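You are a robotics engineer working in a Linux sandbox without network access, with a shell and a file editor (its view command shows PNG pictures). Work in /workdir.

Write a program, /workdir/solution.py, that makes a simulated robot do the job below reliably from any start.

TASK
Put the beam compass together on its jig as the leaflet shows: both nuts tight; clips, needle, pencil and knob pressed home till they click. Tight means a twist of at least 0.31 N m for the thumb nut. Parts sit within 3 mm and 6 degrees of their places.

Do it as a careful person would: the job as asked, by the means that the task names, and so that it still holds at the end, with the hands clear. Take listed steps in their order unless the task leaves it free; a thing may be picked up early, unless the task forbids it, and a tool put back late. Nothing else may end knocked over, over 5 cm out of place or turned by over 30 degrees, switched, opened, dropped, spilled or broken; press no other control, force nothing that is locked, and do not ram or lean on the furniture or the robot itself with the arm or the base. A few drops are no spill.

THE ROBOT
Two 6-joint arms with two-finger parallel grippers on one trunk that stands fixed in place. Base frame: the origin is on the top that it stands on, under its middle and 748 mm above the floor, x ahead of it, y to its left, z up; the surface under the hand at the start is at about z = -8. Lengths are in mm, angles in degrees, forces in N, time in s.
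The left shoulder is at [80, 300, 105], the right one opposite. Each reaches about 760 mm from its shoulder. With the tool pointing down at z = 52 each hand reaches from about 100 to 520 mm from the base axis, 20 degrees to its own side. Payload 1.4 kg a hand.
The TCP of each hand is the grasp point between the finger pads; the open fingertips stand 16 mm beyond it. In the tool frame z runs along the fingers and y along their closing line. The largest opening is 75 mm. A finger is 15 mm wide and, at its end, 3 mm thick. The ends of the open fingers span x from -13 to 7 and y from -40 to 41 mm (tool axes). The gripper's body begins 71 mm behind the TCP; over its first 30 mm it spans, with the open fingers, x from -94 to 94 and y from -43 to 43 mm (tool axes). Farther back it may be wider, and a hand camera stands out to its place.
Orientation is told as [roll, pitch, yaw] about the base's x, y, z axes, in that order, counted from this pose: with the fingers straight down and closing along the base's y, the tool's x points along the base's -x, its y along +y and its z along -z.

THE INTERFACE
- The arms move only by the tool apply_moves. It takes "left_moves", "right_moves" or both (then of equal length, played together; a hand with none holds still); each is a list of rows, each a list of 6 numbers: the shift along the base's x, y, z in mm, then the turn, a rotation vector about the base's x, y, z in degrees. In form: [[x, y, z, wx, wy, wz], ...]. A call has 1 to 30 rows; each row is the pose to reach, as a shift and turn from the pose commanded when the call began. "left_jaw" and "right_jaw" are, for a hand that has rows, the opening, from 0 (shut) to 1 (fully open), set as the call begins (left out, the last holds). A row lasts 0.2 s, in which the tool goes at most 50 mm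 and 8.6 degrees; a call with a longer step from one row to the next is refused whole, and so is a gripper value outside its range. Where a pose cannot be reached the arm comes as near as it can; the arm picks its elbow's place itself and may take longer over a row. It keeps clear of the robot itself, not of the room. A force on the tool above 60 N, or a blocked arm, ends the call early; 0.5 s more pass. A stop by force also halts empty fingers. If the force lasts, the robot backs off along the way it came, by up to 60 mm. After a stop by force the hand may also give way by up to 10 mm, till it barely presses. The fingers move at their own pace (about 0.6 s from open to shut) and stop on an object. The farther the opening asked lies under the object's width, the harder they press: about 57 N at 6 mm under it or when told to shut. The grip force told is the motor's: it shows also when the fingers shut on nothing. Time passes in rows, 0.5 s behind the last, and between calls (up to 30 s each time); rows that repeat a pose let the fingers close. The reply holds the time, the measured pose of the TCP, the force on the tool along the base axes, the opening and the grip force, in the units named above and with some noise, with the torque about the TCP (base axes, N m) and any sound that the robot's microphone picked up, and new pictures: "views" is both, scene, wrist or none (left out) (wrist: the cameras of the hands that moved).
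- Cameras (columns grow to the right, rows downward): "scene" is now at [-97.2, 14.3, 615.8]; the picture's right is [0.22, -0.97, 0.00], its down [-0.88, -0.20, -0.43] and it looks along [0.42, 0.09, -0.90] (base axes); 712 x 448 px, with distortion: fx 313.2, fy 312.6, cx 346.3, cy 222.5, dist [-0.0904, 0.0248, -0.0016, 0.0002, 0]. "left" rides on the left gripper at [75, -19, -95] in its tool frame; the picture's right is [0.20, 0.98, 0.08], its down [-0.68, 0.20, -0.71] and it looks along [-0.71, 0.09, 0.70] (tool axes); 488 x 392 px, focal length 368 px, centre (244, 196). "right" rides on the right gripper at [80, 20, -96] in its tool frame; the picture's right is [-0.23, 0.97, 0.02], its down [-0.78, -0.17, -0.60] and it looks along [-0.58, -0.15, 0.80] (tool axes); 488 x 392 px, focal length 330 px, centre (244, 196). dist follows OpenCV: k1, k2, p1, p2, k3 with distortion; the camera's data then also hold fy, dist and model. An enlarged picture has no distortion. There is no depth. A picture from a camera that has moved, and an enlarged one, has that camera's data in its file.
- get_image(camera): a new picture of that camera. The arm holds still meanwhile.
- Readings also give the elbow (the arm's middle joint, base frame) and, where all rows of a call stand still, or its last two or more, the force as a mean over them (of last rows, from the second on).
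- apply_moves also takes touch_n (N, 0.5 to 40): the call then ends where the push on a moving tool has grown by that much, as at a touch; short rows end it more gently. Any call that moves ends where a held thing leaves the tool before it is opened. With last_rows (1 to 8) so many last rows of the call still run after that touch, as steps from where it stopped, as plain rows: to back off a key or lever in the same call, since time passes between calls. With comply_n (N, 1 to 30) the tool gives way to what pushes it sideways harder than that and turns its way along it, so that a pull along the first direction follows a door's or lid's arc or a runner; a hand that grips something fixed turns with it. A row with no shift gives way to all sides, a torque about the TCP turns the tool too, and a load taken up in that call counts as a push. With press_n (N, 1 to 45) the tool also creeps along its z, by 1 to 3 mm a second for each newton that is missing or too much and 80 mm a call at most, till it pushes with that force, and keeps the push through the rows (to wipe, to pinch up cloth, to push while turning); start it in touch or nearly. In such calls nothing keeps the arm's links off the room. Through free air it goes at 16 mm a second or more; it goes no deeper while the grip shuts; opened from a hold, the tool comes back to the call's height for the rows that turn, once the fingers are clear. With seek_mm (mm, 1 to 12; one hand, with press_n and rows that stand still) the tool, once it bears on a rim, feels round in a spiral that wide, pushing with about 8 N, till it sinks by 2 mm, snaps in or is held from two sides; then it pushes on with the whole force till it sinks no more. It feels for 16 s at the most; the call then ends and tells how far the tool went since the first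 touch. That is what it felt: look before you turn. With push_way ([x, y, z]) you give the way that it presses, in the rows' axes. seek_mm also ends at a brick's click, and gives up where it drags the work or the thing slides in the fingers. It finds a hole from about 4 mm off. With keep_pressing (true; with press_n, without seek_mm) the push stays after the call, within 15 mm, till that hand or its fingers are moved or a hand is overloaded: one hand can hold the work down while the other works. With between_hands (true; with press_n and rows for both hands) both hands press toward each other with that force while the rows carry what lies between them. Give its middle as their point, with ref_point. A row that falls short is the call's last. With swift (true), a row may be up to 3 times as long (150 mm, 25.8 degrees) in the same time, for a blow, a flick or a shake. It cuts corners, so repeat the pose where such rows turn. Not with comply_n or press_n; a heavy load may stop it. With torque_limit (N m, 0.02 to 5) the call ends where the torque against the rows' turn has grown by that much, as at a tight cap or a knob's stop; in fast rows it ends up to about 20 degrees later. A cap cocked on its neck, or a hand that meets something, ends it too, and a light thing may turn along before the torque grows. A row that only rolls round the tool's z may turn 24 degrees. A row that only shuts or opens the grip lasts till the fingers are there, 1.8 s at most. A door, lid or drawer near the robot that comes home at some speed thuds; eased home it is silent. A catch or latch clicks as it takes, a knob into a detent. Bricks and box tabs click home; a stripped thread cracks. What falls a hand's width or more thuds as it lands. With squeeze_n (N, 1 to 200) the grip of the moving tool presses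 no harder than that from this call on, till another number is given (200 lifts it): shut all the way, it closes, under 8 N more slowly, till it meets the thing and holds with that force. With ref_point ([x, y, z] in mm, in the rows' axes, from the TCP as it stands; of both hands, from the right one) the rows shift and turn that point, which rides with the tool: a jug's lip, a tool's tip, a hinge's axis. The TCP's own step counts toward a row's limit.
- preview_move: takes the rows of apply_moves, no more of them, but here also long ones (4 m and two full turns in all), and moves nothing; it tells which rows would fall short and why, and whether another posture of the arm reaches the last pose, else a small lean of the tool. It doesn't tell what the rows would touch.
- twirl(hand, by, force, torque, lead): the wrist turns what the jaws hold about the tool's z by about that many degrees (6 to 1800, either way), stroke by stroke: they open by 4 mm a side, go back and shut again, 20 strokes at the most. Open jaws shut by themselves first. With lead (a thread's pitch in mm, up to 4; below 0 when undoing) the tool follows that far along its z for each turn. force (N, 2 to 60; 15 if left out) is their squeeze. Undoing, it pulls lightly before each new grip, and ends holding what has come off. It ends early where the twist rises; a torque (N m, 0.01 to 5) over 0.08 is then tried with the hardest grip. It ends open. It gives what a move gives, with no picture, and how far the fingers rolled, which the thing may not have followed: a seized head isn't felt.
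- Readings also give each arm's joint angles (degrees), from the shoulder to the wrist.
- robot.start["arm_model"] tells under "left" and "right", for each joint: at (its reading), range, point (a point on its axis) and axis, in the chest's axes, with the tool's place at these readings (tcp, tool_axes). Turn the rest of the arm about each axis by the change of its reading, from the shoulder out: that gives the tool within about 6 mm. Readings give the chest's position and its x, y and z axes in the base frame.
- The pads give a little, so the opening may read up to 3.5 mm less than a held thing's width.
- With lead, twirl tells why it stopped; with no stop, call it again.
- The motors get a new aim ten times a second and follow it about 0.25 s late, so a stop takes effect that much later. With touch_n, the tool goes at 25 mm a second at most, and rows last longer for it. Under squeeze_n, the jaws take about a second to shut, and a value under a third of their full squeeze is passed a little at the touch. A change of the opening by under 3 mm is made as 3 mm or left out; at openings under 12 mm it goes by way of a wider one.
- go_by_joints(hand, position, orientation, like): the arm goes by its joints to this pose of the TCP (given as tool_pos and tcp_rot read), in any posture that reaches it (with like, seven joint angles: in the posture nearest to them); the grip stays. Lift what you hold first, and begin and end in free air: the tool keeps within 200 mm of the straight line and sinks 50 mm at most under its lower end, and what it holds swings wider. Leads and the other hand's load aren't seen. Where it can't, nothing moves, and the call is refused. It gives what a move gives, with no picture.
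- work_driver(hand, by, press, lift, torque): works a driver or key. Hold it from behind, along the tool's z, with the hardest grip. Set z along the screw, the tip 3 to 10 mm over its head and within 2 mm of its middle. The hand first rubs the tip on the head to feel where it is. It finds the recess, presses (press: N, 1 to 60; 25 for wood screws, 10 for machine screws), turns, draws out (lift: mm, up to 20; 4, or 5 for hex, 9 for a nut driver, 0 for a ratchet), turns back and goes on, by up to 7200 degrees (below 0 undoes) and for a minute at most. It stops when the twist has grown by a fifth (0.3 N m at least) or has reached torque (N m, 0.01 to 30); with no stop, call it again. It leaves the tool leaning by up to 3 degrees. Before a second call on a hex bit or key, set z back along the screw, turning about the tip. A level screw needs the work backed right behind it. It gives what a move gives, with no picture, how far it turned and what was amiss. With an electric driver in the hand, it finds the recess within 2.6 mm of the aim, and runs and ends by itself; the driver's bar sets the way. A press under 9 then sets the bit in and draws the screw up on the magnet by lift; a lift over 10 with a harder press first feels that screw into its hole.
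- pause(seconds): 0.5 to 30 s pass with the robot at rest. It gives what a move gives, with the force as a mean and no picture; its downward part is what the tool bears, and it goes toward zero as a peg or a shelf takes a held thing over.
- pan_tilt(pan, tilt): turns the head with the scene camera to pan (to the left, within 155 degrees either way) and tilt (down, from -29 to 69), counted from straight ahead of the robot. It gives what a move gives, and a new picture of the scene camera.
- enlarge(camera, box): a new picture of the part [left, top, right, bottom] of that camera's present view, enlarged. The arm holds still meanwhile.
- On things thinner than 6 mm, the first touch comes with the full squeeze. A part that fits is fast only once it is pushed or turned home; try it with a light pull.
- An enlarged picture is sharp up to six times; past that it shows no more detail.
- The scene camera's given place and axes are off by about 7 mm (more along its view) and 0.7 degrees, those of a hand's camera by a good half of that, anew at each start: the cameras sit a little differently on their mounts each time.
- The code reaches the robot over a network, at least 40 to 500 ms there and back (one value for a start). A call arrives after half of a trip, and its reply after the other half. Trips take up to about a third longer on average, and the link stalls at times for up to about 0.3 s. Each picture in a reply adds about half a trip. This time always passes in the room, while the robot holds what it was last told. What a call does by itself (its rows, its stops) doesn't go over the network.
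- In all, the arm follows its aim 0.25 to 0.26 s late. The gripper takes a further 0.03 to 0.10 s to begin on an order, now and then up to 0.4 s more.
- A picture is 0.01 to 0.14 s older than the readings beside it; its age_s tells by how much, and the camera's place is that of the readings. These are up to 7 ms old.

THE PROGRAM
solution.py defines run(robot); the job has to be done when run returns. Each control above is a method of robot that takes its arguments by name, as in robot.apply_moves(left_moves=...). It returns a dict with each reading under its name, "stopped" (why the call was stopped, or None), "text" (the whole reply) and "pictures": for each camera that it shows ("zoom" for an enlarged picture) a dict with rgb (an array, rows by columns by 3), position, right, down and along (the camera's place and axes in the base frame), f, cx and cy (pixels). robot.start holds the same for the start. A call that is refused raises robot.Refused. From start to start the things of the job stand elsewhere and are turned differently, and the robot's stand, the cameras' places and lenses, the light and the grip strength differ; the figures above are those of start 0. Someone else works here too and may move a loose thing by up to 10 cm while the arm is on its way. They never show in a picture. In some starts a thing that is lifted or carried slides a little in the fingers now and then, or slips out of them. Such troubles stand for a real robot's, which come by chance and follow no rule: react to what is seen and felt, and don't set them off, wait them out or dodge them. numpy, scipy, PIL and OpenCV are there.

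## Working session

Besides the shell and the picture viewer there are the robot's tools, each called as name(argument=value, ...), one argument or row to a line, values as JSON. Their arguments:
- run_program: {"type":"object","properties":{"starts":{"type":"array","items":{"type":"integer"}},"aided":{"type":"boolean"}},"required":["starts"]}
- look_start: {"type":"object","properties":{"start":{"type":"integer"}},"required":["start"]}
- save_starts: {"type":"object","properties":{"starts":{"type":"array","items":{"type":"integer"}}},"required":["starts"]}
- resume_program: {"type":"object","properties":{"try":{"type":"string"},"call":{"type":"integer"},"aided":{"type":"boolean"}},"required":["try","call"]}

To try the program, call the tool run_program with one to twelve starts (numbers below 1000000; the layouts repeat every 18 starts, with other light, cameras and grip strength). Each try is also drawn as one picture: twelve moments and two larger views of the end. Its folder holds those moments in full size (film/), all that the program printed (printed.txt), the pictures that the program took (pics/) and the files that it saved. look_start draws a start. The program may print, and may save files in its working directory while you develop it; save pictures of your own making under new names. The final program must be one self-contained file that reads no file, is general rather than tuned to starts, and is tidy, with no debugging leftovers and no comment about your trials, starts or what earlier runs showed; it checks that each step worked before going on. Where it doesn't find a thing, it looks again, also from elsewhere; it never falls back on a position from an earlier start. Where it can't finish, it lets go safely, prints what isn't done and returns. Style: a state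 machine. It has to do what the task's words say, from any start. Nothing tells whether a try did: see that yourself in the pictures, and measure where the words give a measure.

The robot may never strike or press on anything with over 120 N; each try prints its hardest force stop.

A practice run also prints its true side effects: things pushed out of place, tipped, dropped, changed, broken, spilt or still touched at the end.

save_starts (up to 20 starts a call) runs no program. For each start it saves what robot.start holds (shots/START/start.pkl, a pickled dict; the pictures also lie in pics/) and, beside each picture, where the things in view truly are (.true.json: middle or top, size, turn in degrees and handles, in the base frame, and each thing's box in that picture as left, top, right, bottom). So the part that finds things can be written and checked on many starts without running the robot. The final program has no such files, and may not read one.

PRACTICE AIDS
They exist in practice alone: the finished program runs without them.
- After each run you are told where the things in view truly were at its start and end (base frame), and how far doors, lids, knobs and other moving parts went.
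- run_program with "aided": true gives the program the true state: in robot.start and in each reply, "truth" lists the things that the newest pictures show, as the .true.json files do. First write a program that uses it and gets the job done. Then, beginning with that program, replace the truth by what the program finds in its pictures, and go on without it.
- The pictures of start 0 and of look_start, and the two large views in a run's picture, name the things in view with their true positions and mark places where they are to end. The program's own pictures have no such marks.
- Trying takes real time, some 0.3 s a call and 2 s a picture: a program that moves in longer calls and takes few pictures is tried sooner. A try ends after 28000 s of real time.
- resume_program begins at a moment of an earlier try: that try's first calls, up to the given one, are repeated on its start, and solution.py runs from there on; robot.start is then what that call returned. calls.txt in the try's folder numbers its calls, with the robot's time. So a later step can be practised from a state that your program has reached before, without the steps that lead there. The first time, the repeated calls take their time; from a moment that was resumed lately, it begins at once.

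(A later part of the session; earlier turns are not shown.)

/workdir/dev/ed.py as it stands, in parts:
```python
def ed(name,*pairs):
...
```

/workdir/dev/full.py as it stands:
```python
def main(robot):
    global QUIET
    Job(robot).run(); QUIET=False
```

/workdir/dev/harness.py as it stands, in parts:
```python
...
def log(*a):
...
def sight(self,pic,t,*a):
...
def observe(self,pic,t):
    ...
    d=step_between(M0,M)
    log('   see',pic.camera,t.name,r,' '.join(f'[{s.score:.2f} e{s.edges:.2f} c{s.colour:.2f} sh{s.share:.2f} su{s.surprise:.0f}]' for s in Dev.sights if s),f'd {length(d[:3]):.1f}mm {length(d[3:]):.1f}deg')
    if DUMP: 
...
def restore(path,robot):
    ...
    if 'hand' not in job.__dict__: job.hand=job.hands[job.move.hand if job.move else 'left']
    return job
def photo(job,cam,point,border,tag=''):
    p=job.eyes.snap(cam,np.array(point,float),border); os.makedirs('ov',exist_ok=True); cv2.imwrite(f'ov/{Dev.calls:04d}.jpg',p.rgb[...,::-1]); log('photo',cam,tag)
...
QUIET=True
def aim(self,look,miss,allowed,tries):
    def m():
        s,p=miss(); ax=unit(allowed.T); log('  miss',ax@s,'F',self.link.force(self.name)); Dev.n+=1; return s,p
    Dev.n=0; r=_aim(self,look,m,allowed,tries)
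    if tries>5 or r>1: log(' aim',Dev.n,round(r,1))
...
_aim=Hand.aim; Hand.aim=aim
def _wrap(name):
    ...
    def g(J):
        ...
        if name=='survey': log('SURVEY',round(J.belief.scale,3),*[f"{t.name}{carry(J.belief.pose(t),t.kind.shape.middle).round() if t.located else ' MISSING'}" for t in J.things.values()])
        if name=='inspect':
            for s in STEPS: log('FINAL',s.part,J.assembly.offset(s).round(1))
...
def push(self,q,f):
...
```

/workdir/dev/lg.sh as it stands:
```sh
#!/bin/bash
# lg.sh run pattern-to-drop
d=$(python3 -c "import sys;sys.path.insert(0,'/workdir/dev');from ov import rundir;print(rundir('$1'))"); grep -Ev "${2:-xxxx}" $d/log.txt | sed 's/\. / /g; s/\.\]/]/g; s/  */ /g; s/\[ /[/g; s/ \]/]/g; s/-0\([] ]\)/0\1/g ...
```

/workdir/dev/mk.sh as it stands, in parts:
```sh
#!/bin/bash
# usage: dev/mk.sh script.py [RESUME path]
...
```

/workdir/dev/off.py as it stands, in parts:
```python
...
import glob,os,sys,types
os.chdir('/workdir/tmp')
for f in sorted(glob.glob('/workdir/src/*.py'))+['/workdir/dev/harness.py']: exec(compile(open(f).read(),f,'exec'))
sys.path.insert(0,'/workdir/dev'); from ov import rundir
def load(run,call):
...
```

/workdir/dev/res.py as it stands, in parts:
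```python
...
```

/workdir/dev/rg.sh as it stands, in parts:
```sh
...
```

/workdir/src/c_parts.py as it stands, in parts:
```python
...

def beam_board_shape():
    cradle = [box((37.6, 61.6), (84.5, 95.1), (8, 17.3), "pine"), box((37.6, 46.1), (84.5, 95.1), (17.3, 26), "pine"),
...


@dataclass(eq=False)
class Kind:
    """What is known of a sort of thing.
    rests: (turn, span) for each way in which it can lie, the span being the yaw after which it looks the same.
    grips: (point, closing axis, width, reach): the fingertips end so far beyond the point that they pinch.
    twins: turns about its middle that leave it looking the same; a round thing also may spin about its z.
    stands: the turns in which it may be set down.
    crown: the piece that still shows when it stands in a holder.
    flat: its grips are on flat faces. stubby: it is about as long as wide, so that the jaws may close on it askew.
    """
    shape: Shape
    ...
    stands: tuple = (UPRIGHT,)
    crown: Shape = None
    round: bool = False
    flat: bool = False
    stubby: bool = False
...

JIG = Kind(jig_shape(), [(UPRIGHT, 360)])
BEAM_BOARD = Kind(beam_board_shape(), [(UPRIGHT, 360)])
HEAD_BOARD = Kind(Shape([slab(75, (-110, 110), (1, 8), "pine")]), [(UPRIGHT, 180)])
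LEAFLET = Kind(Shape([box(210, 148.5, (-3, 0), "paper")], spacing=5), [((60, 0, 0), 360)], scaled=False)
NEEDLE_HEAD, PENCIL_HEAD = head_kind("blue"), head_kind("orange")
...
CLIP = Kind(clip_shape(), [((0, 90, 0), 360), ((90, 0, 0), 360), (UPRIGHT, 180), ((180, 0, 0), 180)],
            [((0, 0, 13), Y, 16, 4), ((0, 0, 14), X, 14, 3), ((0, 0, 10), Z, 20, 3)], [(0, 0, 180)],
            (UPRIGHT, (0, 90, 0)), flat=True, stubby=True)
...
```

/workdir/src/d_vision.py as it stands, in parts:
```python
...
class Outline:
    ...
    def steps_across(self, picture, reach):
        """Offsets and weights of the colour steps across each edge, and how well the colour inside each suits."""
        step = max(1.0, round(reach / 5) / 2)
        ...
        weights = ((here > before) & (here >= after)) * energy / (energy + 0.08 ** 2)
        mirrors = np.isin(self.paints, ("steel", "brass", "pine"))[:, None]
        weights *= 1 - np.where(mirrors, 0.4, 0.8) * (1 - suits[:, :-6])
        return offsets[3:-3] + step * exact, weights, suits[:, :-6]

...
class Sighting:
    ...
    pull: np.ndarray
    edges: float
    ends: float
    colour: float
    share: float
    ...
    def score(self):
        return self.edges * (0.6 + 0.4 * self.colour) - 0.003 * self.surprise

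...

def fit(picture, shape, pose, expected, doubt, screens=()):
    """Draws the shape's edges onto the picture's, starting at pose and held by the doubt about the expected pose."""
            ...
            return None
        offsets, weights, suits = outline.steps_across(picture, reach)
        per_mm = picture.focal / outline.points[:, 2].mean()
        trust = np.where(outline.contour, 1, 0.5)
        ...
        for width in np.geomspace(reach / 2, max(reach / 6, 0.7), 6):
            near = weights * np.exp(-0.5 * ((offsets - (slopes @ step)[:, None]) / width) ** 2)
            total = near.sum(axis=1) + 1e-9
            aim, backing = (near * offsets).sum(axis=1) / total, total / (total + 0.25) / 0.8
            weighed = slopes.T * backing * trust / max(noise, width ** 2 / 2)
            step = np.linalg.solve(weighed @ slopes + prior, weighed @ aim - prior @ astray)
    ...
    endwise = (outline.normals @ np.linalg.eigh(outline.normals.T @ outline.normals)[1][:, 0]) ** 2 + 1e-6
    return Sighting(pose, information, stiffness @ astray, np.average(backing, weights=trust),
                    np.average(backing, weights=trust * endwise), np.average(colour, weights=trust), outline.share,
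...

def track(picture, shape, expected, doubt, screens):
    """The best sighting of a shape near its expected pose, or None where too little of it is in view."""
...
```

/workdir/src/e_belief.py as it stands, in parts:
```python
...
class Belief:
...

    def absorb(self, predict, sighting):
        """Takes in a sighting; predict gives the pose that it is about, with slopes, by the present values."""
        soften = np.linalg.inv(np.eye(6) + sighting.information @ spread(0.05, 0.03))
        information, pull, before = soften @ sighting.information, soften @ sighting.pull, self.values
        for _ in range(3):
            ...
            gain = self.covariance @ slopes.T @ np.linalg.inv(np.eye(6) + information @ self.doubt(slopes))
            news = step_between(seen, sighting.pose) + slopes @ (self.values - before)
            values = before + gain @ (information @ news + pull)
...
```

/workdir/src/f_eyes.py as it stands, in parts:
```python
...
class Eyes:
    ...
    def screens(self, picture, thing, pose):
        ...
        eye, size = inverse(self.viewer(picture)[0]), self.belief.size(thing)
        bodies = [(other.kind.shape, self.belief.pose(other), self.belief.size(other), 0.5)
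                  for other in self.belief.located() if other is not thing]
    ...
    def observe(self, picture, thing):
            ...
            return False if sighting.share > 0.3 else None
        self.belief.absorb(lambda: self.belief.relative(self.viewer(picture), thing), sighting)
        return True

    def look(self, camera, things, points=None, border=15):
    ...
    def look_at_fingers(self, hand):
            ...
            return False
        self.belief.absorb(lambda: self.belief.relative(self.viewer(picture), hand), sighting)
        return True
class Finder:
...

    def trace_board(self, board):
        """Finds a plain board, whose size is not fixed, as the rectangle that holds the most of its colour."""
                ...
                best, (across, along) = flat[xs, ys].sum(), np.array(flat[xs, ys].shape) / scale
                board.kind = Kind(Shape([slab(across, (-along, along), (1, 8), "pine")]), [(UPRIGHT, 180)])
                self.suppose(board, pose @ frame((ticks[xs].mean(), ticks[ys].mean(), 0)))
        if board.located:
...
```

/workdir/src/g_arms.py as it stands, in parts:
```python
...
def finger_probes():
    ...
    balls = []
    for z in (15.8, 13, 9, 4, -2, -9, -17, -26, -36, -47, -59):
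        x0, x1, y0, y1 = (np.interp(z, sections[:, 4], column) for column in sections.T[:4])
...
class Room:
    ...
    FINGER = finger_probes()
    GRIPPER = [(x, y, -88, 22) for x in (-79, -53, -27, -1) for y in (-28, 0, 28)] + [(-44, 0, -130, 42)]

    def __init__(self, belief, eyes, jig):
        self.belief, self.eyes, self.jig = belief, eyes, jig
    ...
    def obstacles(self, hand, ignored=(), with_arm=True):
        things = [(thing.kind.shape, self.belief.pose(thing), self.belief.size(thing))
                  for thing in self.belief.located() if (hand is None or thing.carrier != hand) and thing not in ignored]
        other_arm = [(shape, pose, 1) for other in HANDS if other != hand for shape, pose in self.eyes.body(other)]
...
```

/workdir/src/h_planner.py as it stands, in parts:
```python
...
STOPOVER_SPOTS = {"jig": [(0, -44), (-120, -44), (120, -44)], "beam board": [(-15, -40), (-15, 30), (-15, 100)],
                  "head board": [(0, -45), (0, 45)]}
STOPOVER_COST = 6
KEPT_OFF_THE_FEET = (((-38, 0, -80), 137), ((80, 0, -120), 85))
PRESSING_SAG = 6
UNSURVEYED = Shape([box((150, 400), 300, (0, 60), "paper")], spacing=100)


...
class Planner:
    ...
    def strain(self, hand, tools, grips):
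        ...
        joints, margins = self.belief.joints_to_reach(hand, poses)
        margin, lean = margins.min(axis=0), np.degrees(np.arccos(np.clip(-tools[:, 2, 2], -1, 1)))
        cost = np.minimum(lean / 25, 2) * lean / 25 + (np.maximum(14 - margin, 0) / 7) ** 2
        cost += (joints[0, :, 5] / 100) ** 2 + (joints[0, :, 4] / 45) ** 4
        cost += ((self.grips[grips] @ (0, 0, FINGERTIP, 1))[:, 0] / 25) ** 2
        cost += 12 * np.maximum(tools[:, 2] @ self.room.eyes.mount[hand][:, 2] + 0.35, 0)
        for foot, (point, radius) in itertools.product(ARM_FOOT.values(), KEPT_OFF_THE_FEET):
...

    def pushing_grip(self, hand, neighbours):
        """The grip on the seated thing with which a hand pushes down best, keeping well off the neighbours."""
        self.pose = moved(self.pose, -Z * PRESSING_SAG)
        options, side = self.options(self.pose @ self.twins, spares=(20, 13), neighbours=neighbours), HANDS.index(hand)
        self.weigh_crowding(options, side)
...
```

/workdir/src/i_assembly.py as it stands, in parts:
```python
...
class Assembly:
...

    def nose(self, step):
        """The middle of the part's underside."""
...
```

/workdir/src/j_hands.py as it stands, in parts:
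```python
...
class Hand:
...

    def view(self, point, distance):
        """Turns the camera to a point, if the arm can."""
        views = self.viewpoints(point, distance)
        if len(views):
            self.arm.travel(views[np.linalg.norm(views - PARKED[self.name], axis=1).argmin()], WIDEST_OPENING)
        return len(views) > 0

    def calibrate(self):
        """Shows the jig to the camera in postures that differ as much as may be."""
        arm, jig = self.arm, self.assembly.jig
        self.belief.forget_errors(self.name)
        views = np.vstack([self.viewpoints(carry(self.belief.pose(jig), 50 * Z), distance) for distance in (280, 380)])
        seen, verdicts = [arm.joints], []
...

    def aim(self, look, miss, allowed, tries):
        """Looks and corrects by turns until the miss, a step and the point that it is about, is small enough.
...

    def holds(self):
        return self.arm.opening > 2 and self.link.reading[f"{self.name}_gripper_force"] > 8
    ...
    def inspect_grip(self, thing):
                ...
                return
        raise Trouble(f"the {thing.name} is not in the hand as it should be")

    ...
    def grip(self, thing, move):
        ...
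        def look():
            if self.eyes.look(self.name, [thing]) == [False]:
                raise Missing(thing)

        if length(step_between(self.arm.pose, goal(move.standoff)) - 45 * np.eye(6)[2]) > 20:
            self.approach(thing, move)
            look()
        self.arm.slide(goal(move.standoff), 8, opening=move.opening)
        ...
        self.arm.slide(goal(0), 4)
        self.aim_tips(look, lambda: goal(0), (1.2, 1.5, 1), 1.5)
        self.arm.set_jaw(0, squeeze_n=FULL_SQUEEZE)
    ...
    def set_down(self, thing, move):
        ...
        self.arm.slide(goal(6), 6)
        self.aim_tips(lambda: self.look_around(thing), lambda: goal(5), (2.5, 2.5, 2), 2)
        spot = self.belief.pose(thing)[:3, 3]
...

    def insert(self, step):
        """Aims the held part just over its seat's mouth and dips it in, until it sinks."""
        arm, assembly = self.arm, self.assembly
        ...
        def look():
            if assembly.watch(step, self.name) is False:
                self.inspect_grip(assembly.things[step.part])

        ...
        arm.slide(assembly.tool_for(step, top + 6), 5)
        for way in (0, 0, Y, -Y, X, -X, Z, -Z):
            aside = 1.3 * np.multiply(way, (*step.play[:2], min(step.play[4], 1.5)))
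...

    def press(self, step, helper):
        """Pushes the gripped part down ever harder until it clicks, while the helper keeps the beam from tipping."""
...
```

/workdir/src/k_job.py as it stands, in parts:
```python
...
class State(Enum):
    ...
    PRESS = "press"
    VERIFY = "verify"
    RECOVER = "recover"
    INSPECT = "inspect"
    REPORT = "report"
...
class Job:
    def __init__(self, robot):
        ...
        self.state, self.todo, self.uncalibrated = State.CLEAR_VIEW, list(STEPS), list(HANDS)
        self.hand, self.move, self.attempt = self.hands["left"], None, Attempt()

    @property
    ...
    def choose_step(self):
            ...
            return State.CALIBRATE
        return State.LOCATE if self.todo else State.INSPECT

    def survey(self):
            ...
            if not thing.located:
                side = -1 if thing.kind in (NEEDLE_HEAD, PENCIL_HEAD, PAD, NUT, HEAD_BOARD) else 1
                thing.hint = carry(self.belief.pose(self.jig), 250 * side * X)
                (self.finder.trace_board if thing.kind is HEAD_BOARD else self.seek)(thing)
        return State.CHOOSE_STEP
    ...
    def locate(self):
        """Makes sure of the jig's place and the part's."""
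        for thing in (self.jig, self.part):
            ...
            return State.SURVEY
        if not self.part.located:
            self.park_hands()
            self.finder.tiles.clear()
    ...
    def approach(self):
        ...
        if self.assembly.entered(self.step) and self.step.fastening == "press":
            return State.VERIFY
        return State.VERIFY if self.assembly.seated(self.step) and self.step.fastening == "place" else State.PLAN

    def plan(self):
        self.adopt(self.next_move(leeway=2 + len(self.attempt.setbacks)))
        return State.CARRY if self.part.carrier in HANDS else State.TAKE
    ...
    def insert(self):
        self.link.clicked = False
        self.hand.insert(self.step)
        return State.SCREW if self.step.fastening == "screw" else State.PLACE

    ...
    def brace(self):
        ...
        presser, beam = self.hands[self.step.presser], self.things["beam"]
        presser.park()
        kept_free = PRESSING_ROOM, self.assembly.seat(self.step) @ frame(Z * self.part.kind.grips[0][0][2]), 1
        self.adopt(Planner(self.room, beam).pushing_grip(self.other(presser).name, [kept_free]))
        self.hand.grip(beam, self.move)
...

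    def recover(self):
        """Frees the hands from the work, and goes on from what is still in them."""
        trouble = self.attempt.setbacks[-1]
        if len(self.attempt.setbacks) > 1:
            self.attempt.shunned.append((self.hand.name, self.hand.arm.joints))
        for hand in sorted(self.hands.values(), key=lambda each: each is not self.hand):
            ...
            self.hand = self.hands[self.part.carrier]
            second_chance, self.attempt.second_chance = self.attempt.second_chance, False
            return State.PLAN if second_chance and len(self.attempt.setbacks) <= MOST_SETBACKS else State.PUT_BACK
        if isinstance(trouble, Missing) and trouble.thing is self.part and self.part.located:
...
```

```bash
cd /workdir; cat exp/why.py; cat exp/pl.py; grep SURVEY runs/035_start14/log.txt | sed 's/\. / /g; s/  */ /g'; python3 dev/ov2.py 4 400 035:14 875 883 884; python3 - <<'E'
import cv2,numpy as np,glob
a=cv2.imread('tmp/a.png'); b=cv2.imread(sorted(glob.glob('runs/035_start14/film/*'))[3]); b=cv2.resize(b,(512,320))
cv2.imwrite('tmp/a.png',np.hstack([a,b]))
E
```

```text
exec(open('/workdir/dev/off.py').read())
def why(J):
    B=J.belief; t=J.part; s=J.step; P=Planner(J.room,t,s.lift,J.attempt.shunned)
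    if t.carrier in HANDS: P.add_present_grip()
    O=P.options(P.pose@P.twins); G=P.options(J.assembly.seat(s)@P.twins); print(t.name,t.carrier,carry(inverse(J.room.table()),J.eyes.corners(t))[:,2].min().round(1),B.pose(t)[:3,3].round(),'up',B.pose(t)[2,:3].round(2))
    for side,h in enumerate(HANDS):
      for nm,Q in(('at',O),('goal',G)):
        o=[]
        for i in np.argsort(Q.costs[side].ravel())[:5*len(P.twins):len(P.twins)]:
            v,g=np.unravel_index(i,Q.costs[side].shape)
            if Q.costs[side,v,g]<np.inf:
                q=B.joints_to_reach(h,Q.tools[v,g])[0]; pr=J.room.hand_probes(h,P.widths[g]+8); gs=[J.room.gaps(h,q,pr,[ob],5)[0] for ob in P.obstacles]; k=np.argmin(gs); nmz=[x.name for x in J.things.values() if x.kind.shape is P.obstacles[k][0]]
                o.append(f"{Q.costs[side,v,g]:.0f}/{angle_between(Q.tools[v,g][:3,2],-Z):.0f}d/{gs[k]:.0f}{(nmz or ['fix'])[0][:8]}")
        print('  ',h,nm,*o)
for a in sys.argv[1:]:
    r,c=a.split('@'); c=int(c) if c else max(int(f[:-4]) for f in os.listdir(rundir(r)+'/ck')); print(a,end=' '); why(load(r,c))
# offline planning over the surveyed layouts
exec(open('/workdir/dev/off.py').read())
def make(l):
    J=Job(types.SimpleNamespace(start=pickle.load(open(f'/workdir/shots/{l}/start.pkl','rb')))); B=J.belief; sc,out,hi=pickle.load(open(f'/workdir/tmp/sv/{l}.pkl','rb')); B.values[0]=sc
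    J.things['head board'].kind=Kind(Shape([slab(hi[0],(-hi[1],hi[1]),(1,8),'pine')]),[])
    for n,p in out.items():
        if 'board' in n: p[2,3]=out['jig'][2,3]
        B.put(J.things[n],p,spread(1,1))
    for n in out:
        t=J.things[n]
        if t.kind.grips and t.kind not in(NEEDLE,PENCIL):
            c=J.eyes.corners(t); m=c.mean(0); m[2]=out['jig'][2,3]+4
            on=any(J.things[b].kind.shape.clearance(carry(inverse(out[b]),m[None])/sc)[0]<0 for b in('head board','beam board'))
            z=out['jig'][2,3]+8*sc*on
            if t.kind is BEAM and on and l not in(10,17): z+=9.3*sc
            B.put(t,moved(out[n],Z*(z-c[:,2].min())),spread(1,1))
    if not J.things['needle'].located: B.put(J.things['needle'],out['beam board']@frame(np.array((3.2,-117.1,12))*sc),spread(1,1))
    if not J.things['beam'].located: B.put(J.things['beam'],frame((162,-87,out['jig'][2,3]),Z*-84),spread(1,1))
    rng=np.random.default_rng(l+int(os.environ.get('SEED',0)))
    for h in HANDS: B.read_joints(h,PARKED[h]); s=B.slots[h,'joints']; B.values[s]=rng.normal(size=6)*[1.5,1.5,2,2.5,2,3]*('SEED' in os.environ)
    return J
if len(sys.argv)>1:
  for l in map(int,sys.argv[1:]):
    J=make(l); B=J.belief; o=[]; t0=time.process_time()
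    for s in STEPS:
        t=J.things[s.part]; w=''
        for k in range(5):
            if os.environ.get('ONLY') and s.part.split()[0] not in os.environ['ONLY']: break
            P=lambda lw:Planner(J.room,t,s.lift).first_move(J.assembly.seat(s),s.fastening=='screw',lw,k,lambda *a:True)
            m=P(2) or (w:=w+'!') and P(6)
            if m is None: w+='NONE'; break
            f=lambda p:f"{angle_between(p[:3,2],-Z)*(1 if p[2,0]<0.02 else -1):.0f}"
            w+=(f"{m.cost:.0f}" if k==0 else '>')+m.hand[0].upper()+(f"{f(B.pose(t)@m.tool)}/{f(m.target@m.tool)}" if m.cost>8 or k else '')
            B.put(t,m.place,spread(1,1))
            if m.ending=='insert': break
        J.assembly.expect(s)
        if w: o.append(s.part[0]+w)
    print(l,*o,f'{time.process_time()-t0:.0f}s',flush=True)
44 14s SURVEY 0.926 jig[226 32 34.] leaflet[537 5 117.] beam board[ 257 -213 19.] needle head[341 168 9.] pencil head[353 358 17.] pencil[ 148 -171 59.] needle[ 146 -204 49.] pad 1[268 247 8.] pad 2[251 325 7.] nut 1[233 219 1.] nut 2[155 287 3.] clip 1[ 315 -157 -5.] clip 2[ 137 -189 -0.] knob[ 130 -106 -12.] beam[ 259 -257 9.] head board[265 288 -9.]
```

View /workdir/tmp/a.png

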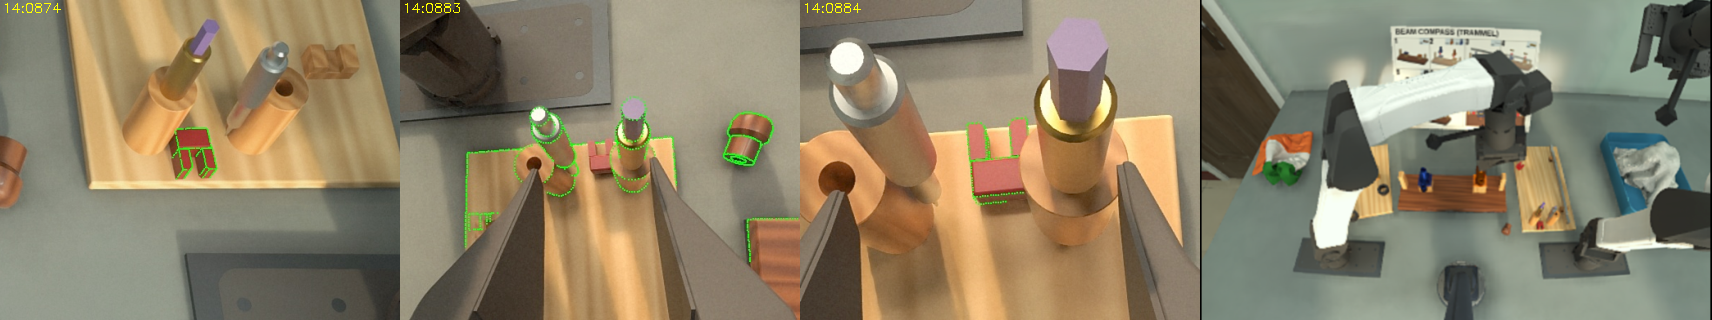

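```bash
cd /workdir && cat dev/ed.py && mkdir -p bak && cp -r src bak/src_035 && cat > tmp/e.py <<'E'
exec(open('/workdir/dev/ed.py').read())
ed('c',
 ('def beam_board_shape():','@dataclass(eq=False)\nclass Kind:'), '',
 '    crown: the piece that still shows when it stands in a holder.\n',
 '    crown: the piece that still shows when it stands in a holder.\n    fittings: what stands on a board, drawn generously where its place varies.\n',
 '    crown: Shape = None\n','    crown: Shape = None\n    fittings: Shape = None\n',
 'JIG = Kind(jig_shape()','''def beam_board_kind():
    holders = [turned([(10.8, 8), (10.8, 64)], "pine", (x, -117.1)) for x in (-47.3, 3.2)]
    cradles = with_mirror(Y, box((36, 62), (75, 102), (8, 17), "pine"), box((36, 45), (75, 102), (17, 26), "pine"),
                          box((53, 62), (75, 102), (17, 26), "pine"))
    return Kind(Shape([slab(75, (-142.5, 142.5), (1, 8), "pine"), *holders], spacing=1.5), [(UPRIGHT, 360)],
                fittings=Shape(holders + cradles, spacing=20))


def head_board_kind(across, along):
    pad_rests = with_mirror(X, box((across / 2 - 11, across / 2 + 12), 11, (8, 16), "pine"))
    return Kind(Shape([slab(across, (-along, along), (1, 8), "pine")]), [(UPRIGHT, 180)],
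                fittings=Shape(pad_rests, spacing=20))


JIG = Kind(jig_shape()''',
 ('BEAM_BOARD = Kind(','LEAFLET = Kind'),'BEAM_BOARD, HEAD_BOARD = beam_board_kind(), head_board_kind(75, 107)\n',
 '((0, 0, 10), Z, 20, 3)]','((0, 0, 10), Z, 20, 5)]',
 '    grips: (point, closing axis, width, reach): the fingertips end so far beyond the point that they pinch.\n',
 '    grips: (point, closing axis, width, reach): the fingertips end so far beyond the point that they pinch.\n        Those that close along z hold least well.\n')
ed('d',
 'and how well the colour inside each suits."""','and how well the colour inside each suits."""',
 '''        mirrors = np.isin(self.paints, ("steel", "brass", "pine"))[:, None]
        weights *= 1 - np.where(mirrors, 0.4, 0.8) * (1 - suits[:, :-6])
        return''','        return',
 '    edges: float\n','    edges: float\n    bare_edges: float\n',
 '''        return self.edges * (0.6 + 0.4 * self.colour) - 0.003 * self.surprise''',
 '''        """Under glare the colours fail, and only a very good fit of the bare edges counts."""
        glared = 0.65 * self.bare_edges * min(self.colour / 0.35, 1)
        return max(self.edges * (0.6 + 0.4 * self.colour), glared) - 0.003 * self.surprise''',
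 '''        offsets, weights, suits = outline.steps_across(picture, reach)
''','''        offsets, strengths, suits = outline.steps_across(picture, reach)
        mirrors = np.isin(outline.paints, ("steel", "brass", "pine"))[:, None]
        weights = strengths * (1 - np.where(mirrors, 0.4, 0.8) * (1 - suits))
''',
 '''            near = weights * np.exp(-0.5 * ((offsets - (slopes @ step)[:, None]) / width) ** 2)
            total = near.sum(axis=1) + 1e-9
            aim, backing = (near * offsets).sum(axis=1) / total, total / (total + 0.25) / 0.8
            weighed = slopes.T * backing * trust''','''            near = np.exp(-0.5 * ((offsets - (slopes @ step)[:, None]) / width) ** 2)
            aim = np.average(offsets, axis=1, weights=weights * near + 1e-12)
            weighed = slopes.T * backing(weights * near) * trust''',
 ('    return Sighting(pose, information','def track('),'''    edges, bare_edges, ends, colour = (np.average(values, weights=trust * share) for values, share in (
        (backing(weights * near), 1), (backing(strengths * near), 1), (backing(weights * near), endwise), (colour, 1)))
    return Sighting(pose, information, stiffness @ astray, edges, bare_edges, ends, colour, outline.share,
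                    astray @ stiffness @ astray)


''',
 'def fit(picture','''def backing(weights):
    """How well each edge point is borne out by the colour steps near it; about 1 for a clear step."""
    return weights.sum(axis=1) / (weights.sum(axis=1) + 0.25) / 0.8


def fit(picture''')
ed('e',
 '''    def absorb(self, predict, sighting):
        """Takes in a sighting; predict gives the pose that it is about, with slopes, by the present values."""
        soften = np.linalg.inv(np.eye(6) + sighting.information @ spread(0.05, 0.03))
        information, pull, before = soften @ sighting.information, soften @ sighting.pull, self.values''',
 '''    def absorb(self, predict, pose, information, pull=np.zeros(6)):
        """Takes in a measured pose; predict gives that pose, with slopes, by the present values."""
        soften = np.linalg.inv(np.eye(6) + information @ spread(0.05, 0.03))
        information, pull, before = soften @ information, soften @ pull, self.values''',
 'step_between(seen, sighting.pose)','step_between(seen, pose)')
ed('f',
 '''        bodies = [(other.kind.shape, self.belief.pose(other), self.belief.size(other), 0.5)''',
 '''        bodies = [(other.kind.fittings or other.kind.shape, self.belief.pose(other), self.belief.size(other), 0.5)''',
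 '''        self.belief.absorb(lambda: self.belief.relative(self.viewer(picture), thing), sighting)
        return True
''','''        self.absorb(picture, thing, sighting)
        return True

    def absorb(self, picture, what, sighting):
        self.belief.absorb(lambda: self.belief.relative(self.viewer(picture), what),
                           sighting.pose, sighting.information, sighting.pull)
''',
 'self.belief.absorb(lambda: self.belief.relative(self.viewer(picture), hand), sighting)','self.absorb(picture, hand, sighting)',
 '''    def trace_board(self, board):''','''    def settle(self, thing):
        """Tells the belief that a thing rests on the board, jig or table that it all but touches."""
        belief, gaps = self.belief, {}
        for support in (each for each in belief.located() if each is self.jig or each.kind.fittings):
            corners = carry(inverse(belief.pose(support)), self.eyes.corners(thing)) / belief.scale
            top = support.kind.shape.solids[0]
            over = np.all(np.abs(corners - top.middle)[:, :2] < top.half[:2], axis=1)
            floors = np.where(over, top.corners[:, 2].max(), 0 if support is self.jig else -np.inf)
            gaps[support] = (corners[:, 2] - floors).min()
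        support = min(gaps, key=gaps.get)
        if -9 < gaps[support] < 4.5:
            resting = moved(belief.relative(belief.place(support), thing)[0], -Z * gaps[support])
            belief.absorb(lambda: belief.relative(belief.place(support), thing), resting, spread(2 * Z, 0))

    def trace_board(self, board):''',
 '''                board.kind = Kind(Shape([slab(across, (-along, along), (1, 8), "pine")]), [(UPRIGHT, 180)])
                self.suppose(board, pose @ frame((ticks[xs].mean(), ticks[ys].mean(), 0)))''',
 '''                board.kind = head_board_kind(min(across, along), max(across, along))
                self.suppose(board, pose @ frame((ticks[xs].mean(), ticks[ys].mean(), 0), Z * 90 * (across > along)))''')
ed('g',
 '-36, -47, -59):','-36, -47, -59, -70):',
 '''for y in (-28, 0, 28)] + [(-44, 0, -130, 42)]
''','''for y in (-28, 0, 28)] + [(-44, 0, -130, 42)]
    GRIPPER += [(-89, y, z, 10) for y in (-39, 0, 39) for z in (-75, -95, -115)]
''',
 '''        things = [(thing.kind.shape, self.belief.pose(thing), self.belief.size(thing))
                  for thing in self.belief.located() if (hand is None or thing.carrier != hand) and thing not in ignored]''',
 '''        things = [(shape, self.belief.pose(thing), self.belief.size(thing))
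                  for thing in self.belief.located() if (hand is None or thing.carrier != hand) and thing not in ignored
                  for shape in (thing.kind.shape, thing.kind.fittings) if shape]''')
ed('h',
 '''        margin, lean = margins.min(axis=0), np.degrees(np.arccos(np.clip(-tools[:, 2, 2], -1, 1)))
''','''        margin = (margins - np.maximum(STRETCHED_ELBOW - joints[..., 2], 0) / 6).min(axis=0)
        lean = np.degrees(np.arccos(np.clip(-tools[:, 2, 2], -1, 1)))
''',
 '''/ 25) ** 2
        cost += 12''','''/ 25) ** 2 + 2 * self.grips[grips, 2, 1] ** 2
        cost += 12''',
 'PRESSING_SAG = 6\n','PRESSING_SAG = 6\nSTRETCHED_ELBOW = -35\n',
 '"head board": [(0, -45), (0, 45)]','"head board": [(0, -55), (0, 55)]')
ed('i',
 '''    def nose(self, step):''','''    def tipped(self):
        """Looks whether the compass has tipped forward onto its points, which takes the nuts along."""
        shifts = []
        for step in (each for each in STEPS if each.fastening == "screw"):
            self.expect(step)
            self.belief.loosen(self.things[step.part], spread((0, 5, 1), (6, 0, 0)))
            self.watch(step, "scene")
            shifts.append(self.offset(step)[1])
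            self.expect(step)
        return min(shifts) < -4

    def nose(self, step):''')
ed('j',
 ('    def view(self, point','    def calibrate(self)'),'''    def view(self, point, distance):
        """Turns the camera to a point, if the arm can, and by choice along a free line of sight."""
        views = self.viewpoints(point, distance)
        if len(views):
            cameras = (self.belief.frames(self.name, views)[:, 6] @ self.eyes.mount[self.name])[:, :3, 3]
            sights = np.linspace(point, cameras, 16)[2:]
            gaps = self.room.distances(sights.reshape(-1, 3), self.room.obstacles(self.name), 15)
            free = np.minimum(gaps.reshape(len(sights), -1).min(axis=0), 15)
            self.arm.travel(views[(np.linalg.norm(views - PARKED[self.name], axis=1) - 10 * free).argmin()], WIDEST_OPENING)
        return len(views) > 0

''',
 ('    def aim(self, look','    def holds(self)'),'''    def aim(self, look, miss, allowed, tries, farthest=np.inf):
        """Looks and corrects by turns until the miss, a step and the point that it is about, is small enough.

        It leaves off where the hand is held up, rather than push on. Gives the last miss as a share of what is allowed."""
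        last, futile = np.zeros(3), 0
        for count in range(tries + 1):
            look()
            step, point = miss()
            share = np.abs(np.linalg.solve(allowed, step)).max()
            last, futile = step[:3], futile + length(last) * (step[:3] @ last > 0.75 * last @ last > 4)
            if share < 1 or count == tries or futile > 5 or length(last) > farthest:
                return share
            self.arm.correct(step, point, allowed)

    def aim_tips(self, look, goal, shifts, turns, worst=2.5, farthest=np.inf):
        def miss():
            tips = self.arm.pose @ frame(Z * FINGERTIP)
            return step_between(tips, goal() @ frame(Z * FINGERTIP)), tips[:3, 3]

        if self.aim(look, miss, tolerance(self.arm.pose, shifts, turns), 5, farthest) > worst:
            raise Trouble(f"the {self.name} hand does not get into place")

''',
 '''        raise Trouble(f"the {thing.name} is not in the hand as it should be")''','        raise Missing(thing)',
 '''                raise Missing(thing)

        if length(''','''                raise Missing(thing)
            if self.belief.joints_to_reach(self.name, goal(0))[1] < 0:
                raise Trouble(f"the {self.name} hand cannot take the {thing.name} that way")

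        if length(''',
 'lambda: goal(0), (1.2, 1.5, 1), 1.5)','lambda: goal(0), (1.2, 1.5, 1), 1.5, worst=4, farthest=9)',
 'lambda: goal(5), (2.5, 2.5, 2), 2)','lambda: goal(5), (3, 3, 2.5), 2, worst=5, farthest=12)',
 '''    def insert(self, step):
        """Aims the held part just over its seat's mouth and dips it in, until it sinks."""''',
 '''    def insert(self, step, witnesses, ways):
        """Aims the held part just over its seat's mouth, a little aside in each of these ways, and dips it until it sinks."""''',
 '''            if assembly.watch(step, self.name) is False:
                self.inspect_grip''','''            if assembly.watch(step, self.name, *witnesses) is False:
                self.inspect_grip''',
 'for way in (0, 0, Y, -Y, X, -X, Z, -Z):','for way in ways:',
 '''    def press(self, step, helper):''','''    def stand_up(self, beam, move):
        """Shuts the jaws where the beam belongs, which draws a tipped compass upright, and presses it onto the jig."""
        def goal(back):
            return self.belief.pose(beam) @ move.tool @ frame(-Z * back)

        self.hover(goal(move.standoff), 45, move.opening)
        for back in (move.standoff, 0):
            self.arm.slide(goal(back), 5)
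            self.aim_tips(lambda: self.eyes.look(self.name, [self.assembly.jig]), lambda: goal(back), 1.5, 1.5, worst=4)
        self.arm.set_jaw(0, squeeze_n=FULL_SQUEEZE)
        for force in (10, 0):
            self.arm.push(self.arm.motors, -force * Z)
        self.let_go(beam, move.standoff, self.assembly.jig)

    def press(self, step, helper):''')
ed('h','''    def pushing_grip(self, hand, neighbours):''','''    def pushing_grip(self, hand, neighbours, spares=(20, 13)):''','spares=(20, 13), neighbours=neighbours','spares=spares, neighbours=neighbours')
ed('k',
 '    VERIFY = "verify"\n','    VERIFY = "verify"\n    STAND_UP = "stand_up"\n',
 '''        self.hand, self.move, self.attempt = self.hands["left"], None, Attempt()
''','''        self.hand, self.move, self.attempt, self.upright = self.hands["left"], None, Attempt(), True
''',
 '''        return State.LOCATE if self.todo else State.INSPECT''','''        if not self.upright:
            return State.STAND_UP
        return State.LOCATE if self.todo else State.INSPECT''',
 '''                side = -1 if thing.kind in (NEEDLE_HEAD, PENCIL_HEAD, PAD, NUT, HEAD_BOARD) else 1
                thing.hint = carry(self.belief.pose(self.jig), 250 * side * X)
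                (self.finder.trace_board if thing.kind is HEAD_BOARD else self.seek)(thing)''',
 '''                side = -1 if re.search("head|pad|nut", thing.name) else 1
                thing.hint = carry(self.belief.pose(self.jig), 250 * side * X)
                (self.finder.trace_board if thing.name == "head board" else self.seek)(thing)''',
 ('        """Makes sure of the jig\'s place and the part\'s."""','        if not self.part.located:\n            self.park_hands()'),
 '''        """Makes sure of the jig's place and the part's, and after a setback of the boards' too."""
        boards = [thing for thing in self.belief.located() if thing.kind.fittings and self.attempt.setbacks]
        for thing in (self.jig, *boards, self.part):
            if thing.located and self.eyes.look("scene", [thing], border=30) == [False]:
                self.belief.lose(thing)
        if not all(thing.located for thing in (self.jig, *boards)):
            return State.SURVEY
''',
 '''            return State.VERIFY
        return State.VERIFY if self.assembly.seated(self.step) and self.step.fastening == "place" else State.PLAN''',
 '''            return State.VERIFY
        if self.assembly.seated(self.step) and self.step.fastening == "place":
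            return State.VERIFY
        self.finder.settle(self.part)
        return State.PLAN''',
 '''        self.link.clicked = False
        self.hand.insert(self.step)
''','''        """After a setback the other hand's camera watches too, and the hand feels around for longer."""
        self.link.clicked, helper = False, self.other(self.hand)
        if self.attempt.setbacks and helper.view(self.assembly.nose(self.step), 240):
            self.hand.insert(self.step, [helper.name], (0, 0, Y, -Y, X, -X, Z, -Z))
            helper.park()
        else:
            self.hand.insert(self.step, [], (0, 0, Y, -Y))
''',
 '''        presser.park()
        kept_free''','''        presser.park()
        self.upright = False
        kept_free''',
 '''    def recover(self):''','''    def stand_up(self):
        """With its points in front the compass tips easily. Where it has, a hand stands it up again."""
        self.park_hands()
        self.upright = not self.assembly.tipped()
        if not self.upright:
            self.attempt.setbacks.append(Trouble("the compass has tipped"))
            for step in STEPS[:len(STEPS) - len(self.todo)]:
                self.assembly.expect(step)
            beam, hand = self.things["beam"], HANDS[len(self.attempt.setbacks) % 2]
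            self.adopt(Planner(self.room, beam).pushing_grip(hand, [], spares=(32, 24)))
            self.hand.stand_up(beam, self.move)
        return State.CHOOSE_STEP

    def recover(self):''',
 'if len(self.attempt.setbacks) > 1:\n            self.attempt.shunned','if len(self.attempt.setbacks) > 1 or not isinstance(trouble, Missing):\n            self.attempt.shunned',
 '''            second_chance, self.attempt.second_chance = self.attempt.second_chance, False
            return State.PLAN if second_chance and len(self.attempt.setbacks) <= MOST_SETBACKS else State.PUT_BACK''',
 '''            hopeful, self.attempt.second_chance = self.attempt.second_chance and not isinstance(trouble, Missing), False
            return State.PLAN if hopeful and len(self.attempt.setbacks) <= MOST_SETBACKS else State.PUT_BACK''')
s=open('/workdir/dev/harness.py').read()
s=s.replace("e{s.edges:.2f} c","e{s.edges:.2f} b{s.bare_edges:.2f} c").replace("def aim(self,look,miss,allowed,tries):","def aim(self,look,miss,allowed,tries,*a):").replace("_aim(self,look,m,allowed,tries)","_aim(self,look,m,allowed,tries,*a)")
s=s.replace("    return job\ndef photo","    job.__dict__.setdefault('upright',False)\n    b=job.things['head board']\n    if not b.kind.fittings:\n        a,c=b.kind.shape.high[:2]; b.kind=head_board_kind(min(a,c),max(a,c))\n        if a>c: b.pose=b.pose@frame(turn=Z*90); job.belief.placed={}\n    return job\ndef photo")
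s=s.replace("        if name=='inspect':","        if name=='stand_up' and not J.upright: log('STOOD UP',J.hand.name,round(J.move.cost,1))\n        if name=='inspect':")
s+='''def settle(self,t):
    p=self.belief.pose(t)[:3,3].copy(); _settle(self,t); log('  exam settle',t.name,(self.belief.pose(t)[:3,3]-p).round(1))
_settle=Finder.settle; Finder.settle=settle
'''
open('/workdir/dev/harness.py','w').write(s)
E
python3 tmp/e.py && dev/mk.sh dev/full.py && cat src/*.py > tmp/all.py && python3 -m pyflakes tmp/all.py; ls runs/035_start13/ck | sort -n | tail -5 | tr '\n' ' '; (ONLY=clip,knob python3 exp/pl.py 0 1 2 3 4 5 6 7 > tmp/p1.txt & ONLY=clip,knob python3 exp/pl.py 8 9 10 11 12 13 14 > tmp/p2.txt; wait; cat tmp/p1.txt tmp/p2.txt)
```

```text
def ed(name,*pairs):
    import glob
    p=glob.glob(f'/workdir/src/{name}_*.py')[0] if len(name)==1 else '/workdir/'+name; s=open(p).read()
    for a,b in zip(pairs[::2],pairs[1::2]):
        if isinstance(a,tuple):
            i=s.index(a[0]); j=s.index(a[1],i) if a[1] else len(s); s=s[:i]+b+s[j:]
        else:
            assert a in s,(name,a); s=s.replace(a,b)
    open(p,'w').write(s)
1106.pkl 1108.pkl 1125.pkl 1146.pkl 1175.pkl 0 c35R-15/-15>R-38/37>L-7/-8 c20R-24/67 k14R-14/67 29s
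1 c17R-40/38>L0/0 c15R-22/67 k15L-20/67 24s
2 c33R24/-53>L23/23 c19R32/-45>R15/15 k13R28/-52 33s
3 c29L43/-45>L-15/-15 c21R31/-45>R15/15 k15L20/-60 34s
4 c26L39/-38>L15/15 c18R32/-45>R15/15 k10R33/-45 42s
5 c!53R-45/-15>R-37/38>R15/15 c17R29/-45>R15/15 k11R29/-60 39s
6 c18R29/-45>L30/30 c21R13/15>R-38/52 k13R36/-52 32s
7 c24R7/8>L-45/45 c24R-5/-7>L30/-45>R15/15 k13R30/-53 39s
8 c24L32/-45>L15/15 c15R-39/52 k17L14/-60 25s
9 c22L32/-45>L0/0 c21L-46/30>L1/0 k16L-8/-2>L-47/37 36s
10 c35R-8/-7>R-30/45>L15/15 c22R-41/52 k10L22/-60 31s
11 c34R-8/-8>L53/-38 c6R k14R35/-52 42s
12 c22R33/-45>L22/23 c16R31/-45>R15/15 k10R35/-53 43s
13 c21R-30/45>L0/0 c16R-29/60 k12L21/-60 46s
14 c!57L50/45>L-37/53 c22R-6/-8>R-45/45 k11L28/-60 50s
python3.13: No module named pyflakes
```

```bash
cd /workdir && dev/mk.sh dev/res.py /workdir/runs/035_start13/ck/1175.pkl
```

```text
(no output)
```

resume_program(
  try="035_start13",
  call=1175,
)

```text
start 13: the program ran to its end; ended at 1875 s after 29 calls; force stops 0; side effects: none; picture: runs/036_start13/film.png
truly, at the start (base frame, mm): needle head middle [272.0, 295.0, 20.0], turned -138.0 degrees; pencil head middle [448.0, 390.0, 29.0], turned 161.0 degrees; compass beam middle [299.0, -262.0, 18.0], turned 168.0 degrees; pressure pad middle [408.0, 360.0, 14.0], turned -94.0 degrees; pressure pad middle [403.0, 284.0, 14.0], turned -94.0 degrees; thumb nut middle [330.0, 409.0, 6.0], turned 160.0 degrees; end clip middle [276.0, -188.0, 9.0], turned -13.0 degrees; thumb nut middle [474.0, 159.0, 0.0], turned 108.0 degrees; end clip middle [415.0, -126.0, 0.0], turned -88.0 degrees; compass needle middle [204.0, -147.0, 59.0], turned 144.0 degrees; holder pencil middle [194.0, -196.0, 64.0], turned -102.0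 degrees; wooden knob middle [183.0, -75.0, 4.0], turned -152.0 degrees; head board middle [411.0, 322.0, 2.0], turned -94.0 degrees; beam board middle [309.0, -215.0, 25.0], turned -102.0 degrees; white t-shirt middle [257.0, -486.0, 32.0], its own corners (two of the hem, then the upper outer ends) [[271.0, -426.0, -1.0], [260.0, -488.0, -1.0], [156.0, -503.0, -2.0], [344.0, -457.0, -2.0]], the middle of its top edge [233.0, -574.0, 0.0], 19% lying open; compass jig middle [332.0, 64.0, 37.0], turned -105.0 degrees
truly, at the end (base frame, mm): needle head middle [348.0, 137.0, 75.0], turned -105.0 degrees; pencil head middle [311.0, -7.0, 75.0], turned -105.0 degrees; compass beam middle [342.0, 62.0, 79.0], turned -105.0 degrees; pressure pad middle [321.0, -9.0, 91.0], turned -106.0 degrees; pressure pad middle [358.0, 133.0, 91.0], turned -105.0 degrees; thumb nut middle [356.0, 135.0, 102.0], turned 113.0 degrees; end clip middle [313.0, -45.0, 83.0], turned -106.0 degrees; thumb nut middle [319.0, -9.0, 102.0], turned 74.0 degrees; end clip middle [369.0, 169.0, 83.0], turned 75.0 degrees; compass needle middle [333.0, 141.0, 68.0], turned -161.0 degrees; holder pencil middle [295.0, -3.0, 73.0], turned -44.0 degrees; wooden knob middle [323.0, 143.0, 123.0], turned -132.0 degrees; white t-shirt middle [257.0, -486.0, 32.0], its own corners (two of the hem, then the upper outer ends) [[271.0, -426.0, -1.0], [260.0, -488.0, -1.0], [156.0, -503.0, -2.0], [344.0, -457.0, -2.0]], the middle of its top edge [233.0, -574.0, 0.0], 19% lying open; head board middle [411.0, 322.0, 2.0], turned -94.0 degrees; laundry tray middle [251.0, -484.0, 21.0], turned -103.0 degrees; beam board middle [308.0, -213.0, 25.0], turned -102.0 degrees
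Not done: nut 1, nut 2, clip 1, clip 2, pencil, knob
```

```bash
cd /workdir; ls runs | tail -3; dev/rg.sh 036:13 1175 1182 'CHECKP|jig' 130; python3 dev/ov2.py 4 500 036:13 1178 1179
```

```text
035_start17
035_start9
036_start13
1178 see left needle head False [0.27 e0.32 b0.39 c0.65 sh0.40 su3] [0.42 e0.51 b0.63 c0.65 sh0.43 su7] d 0.0mm 0.0deg
1179 see left pencil head False [0.21 e0.31 b0.31 c0.97 sh0.43 su34] [0.40 e0.47 b0.49 c0.96 sh0.44 su21] d 0.0mm 0.0deg
1180 see left needle head False [0.27 e0.32 b0.41 c0.61 sh0.39 su1] [0.43 e0.53 b0.67 c0.56 sh0.43 su4] d 0.0mm 0.0deg
1180 see left pencil head False [0.33 e0.35 b0.35 c0.97 sh0.42 su7] [0.51 e0.54 b0.54 c0.96 sh0.44 su6] d 0.0mm 0.0deg
1180 see left beam False [0.31 e0.39 b0.43 c0.63 sh0.53 su6] [0.42 e0.50 b0.53 c0.65 sh0.55 su2] d 0.0mm 0.0deg
1181 see left needle head None [0.35 e0.50 b0.53 c0.81 sh0.19 su38] [0.45 e0.49 b0.51 c0.87 sh0.21 su7] d 0.0mm 0.0deg
1181 see left pad 1 None d 0.0mm 0.0deg
1182 see left pencil head None [0.14 e0.20 b0.21 c0.95 sh0.25 su18] [0.32 e0.41 b0.43 c0.93 sh0.26 su26] d 0.0mm 0.0deg
1182 see left pad 2 None [0.29 e0.48 b0.48 c0.80 sh0.21 su51] [0.49 e0.56 b0.56 c0.79 sh0.23 su7] d 0.0mm 0.0deg
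```

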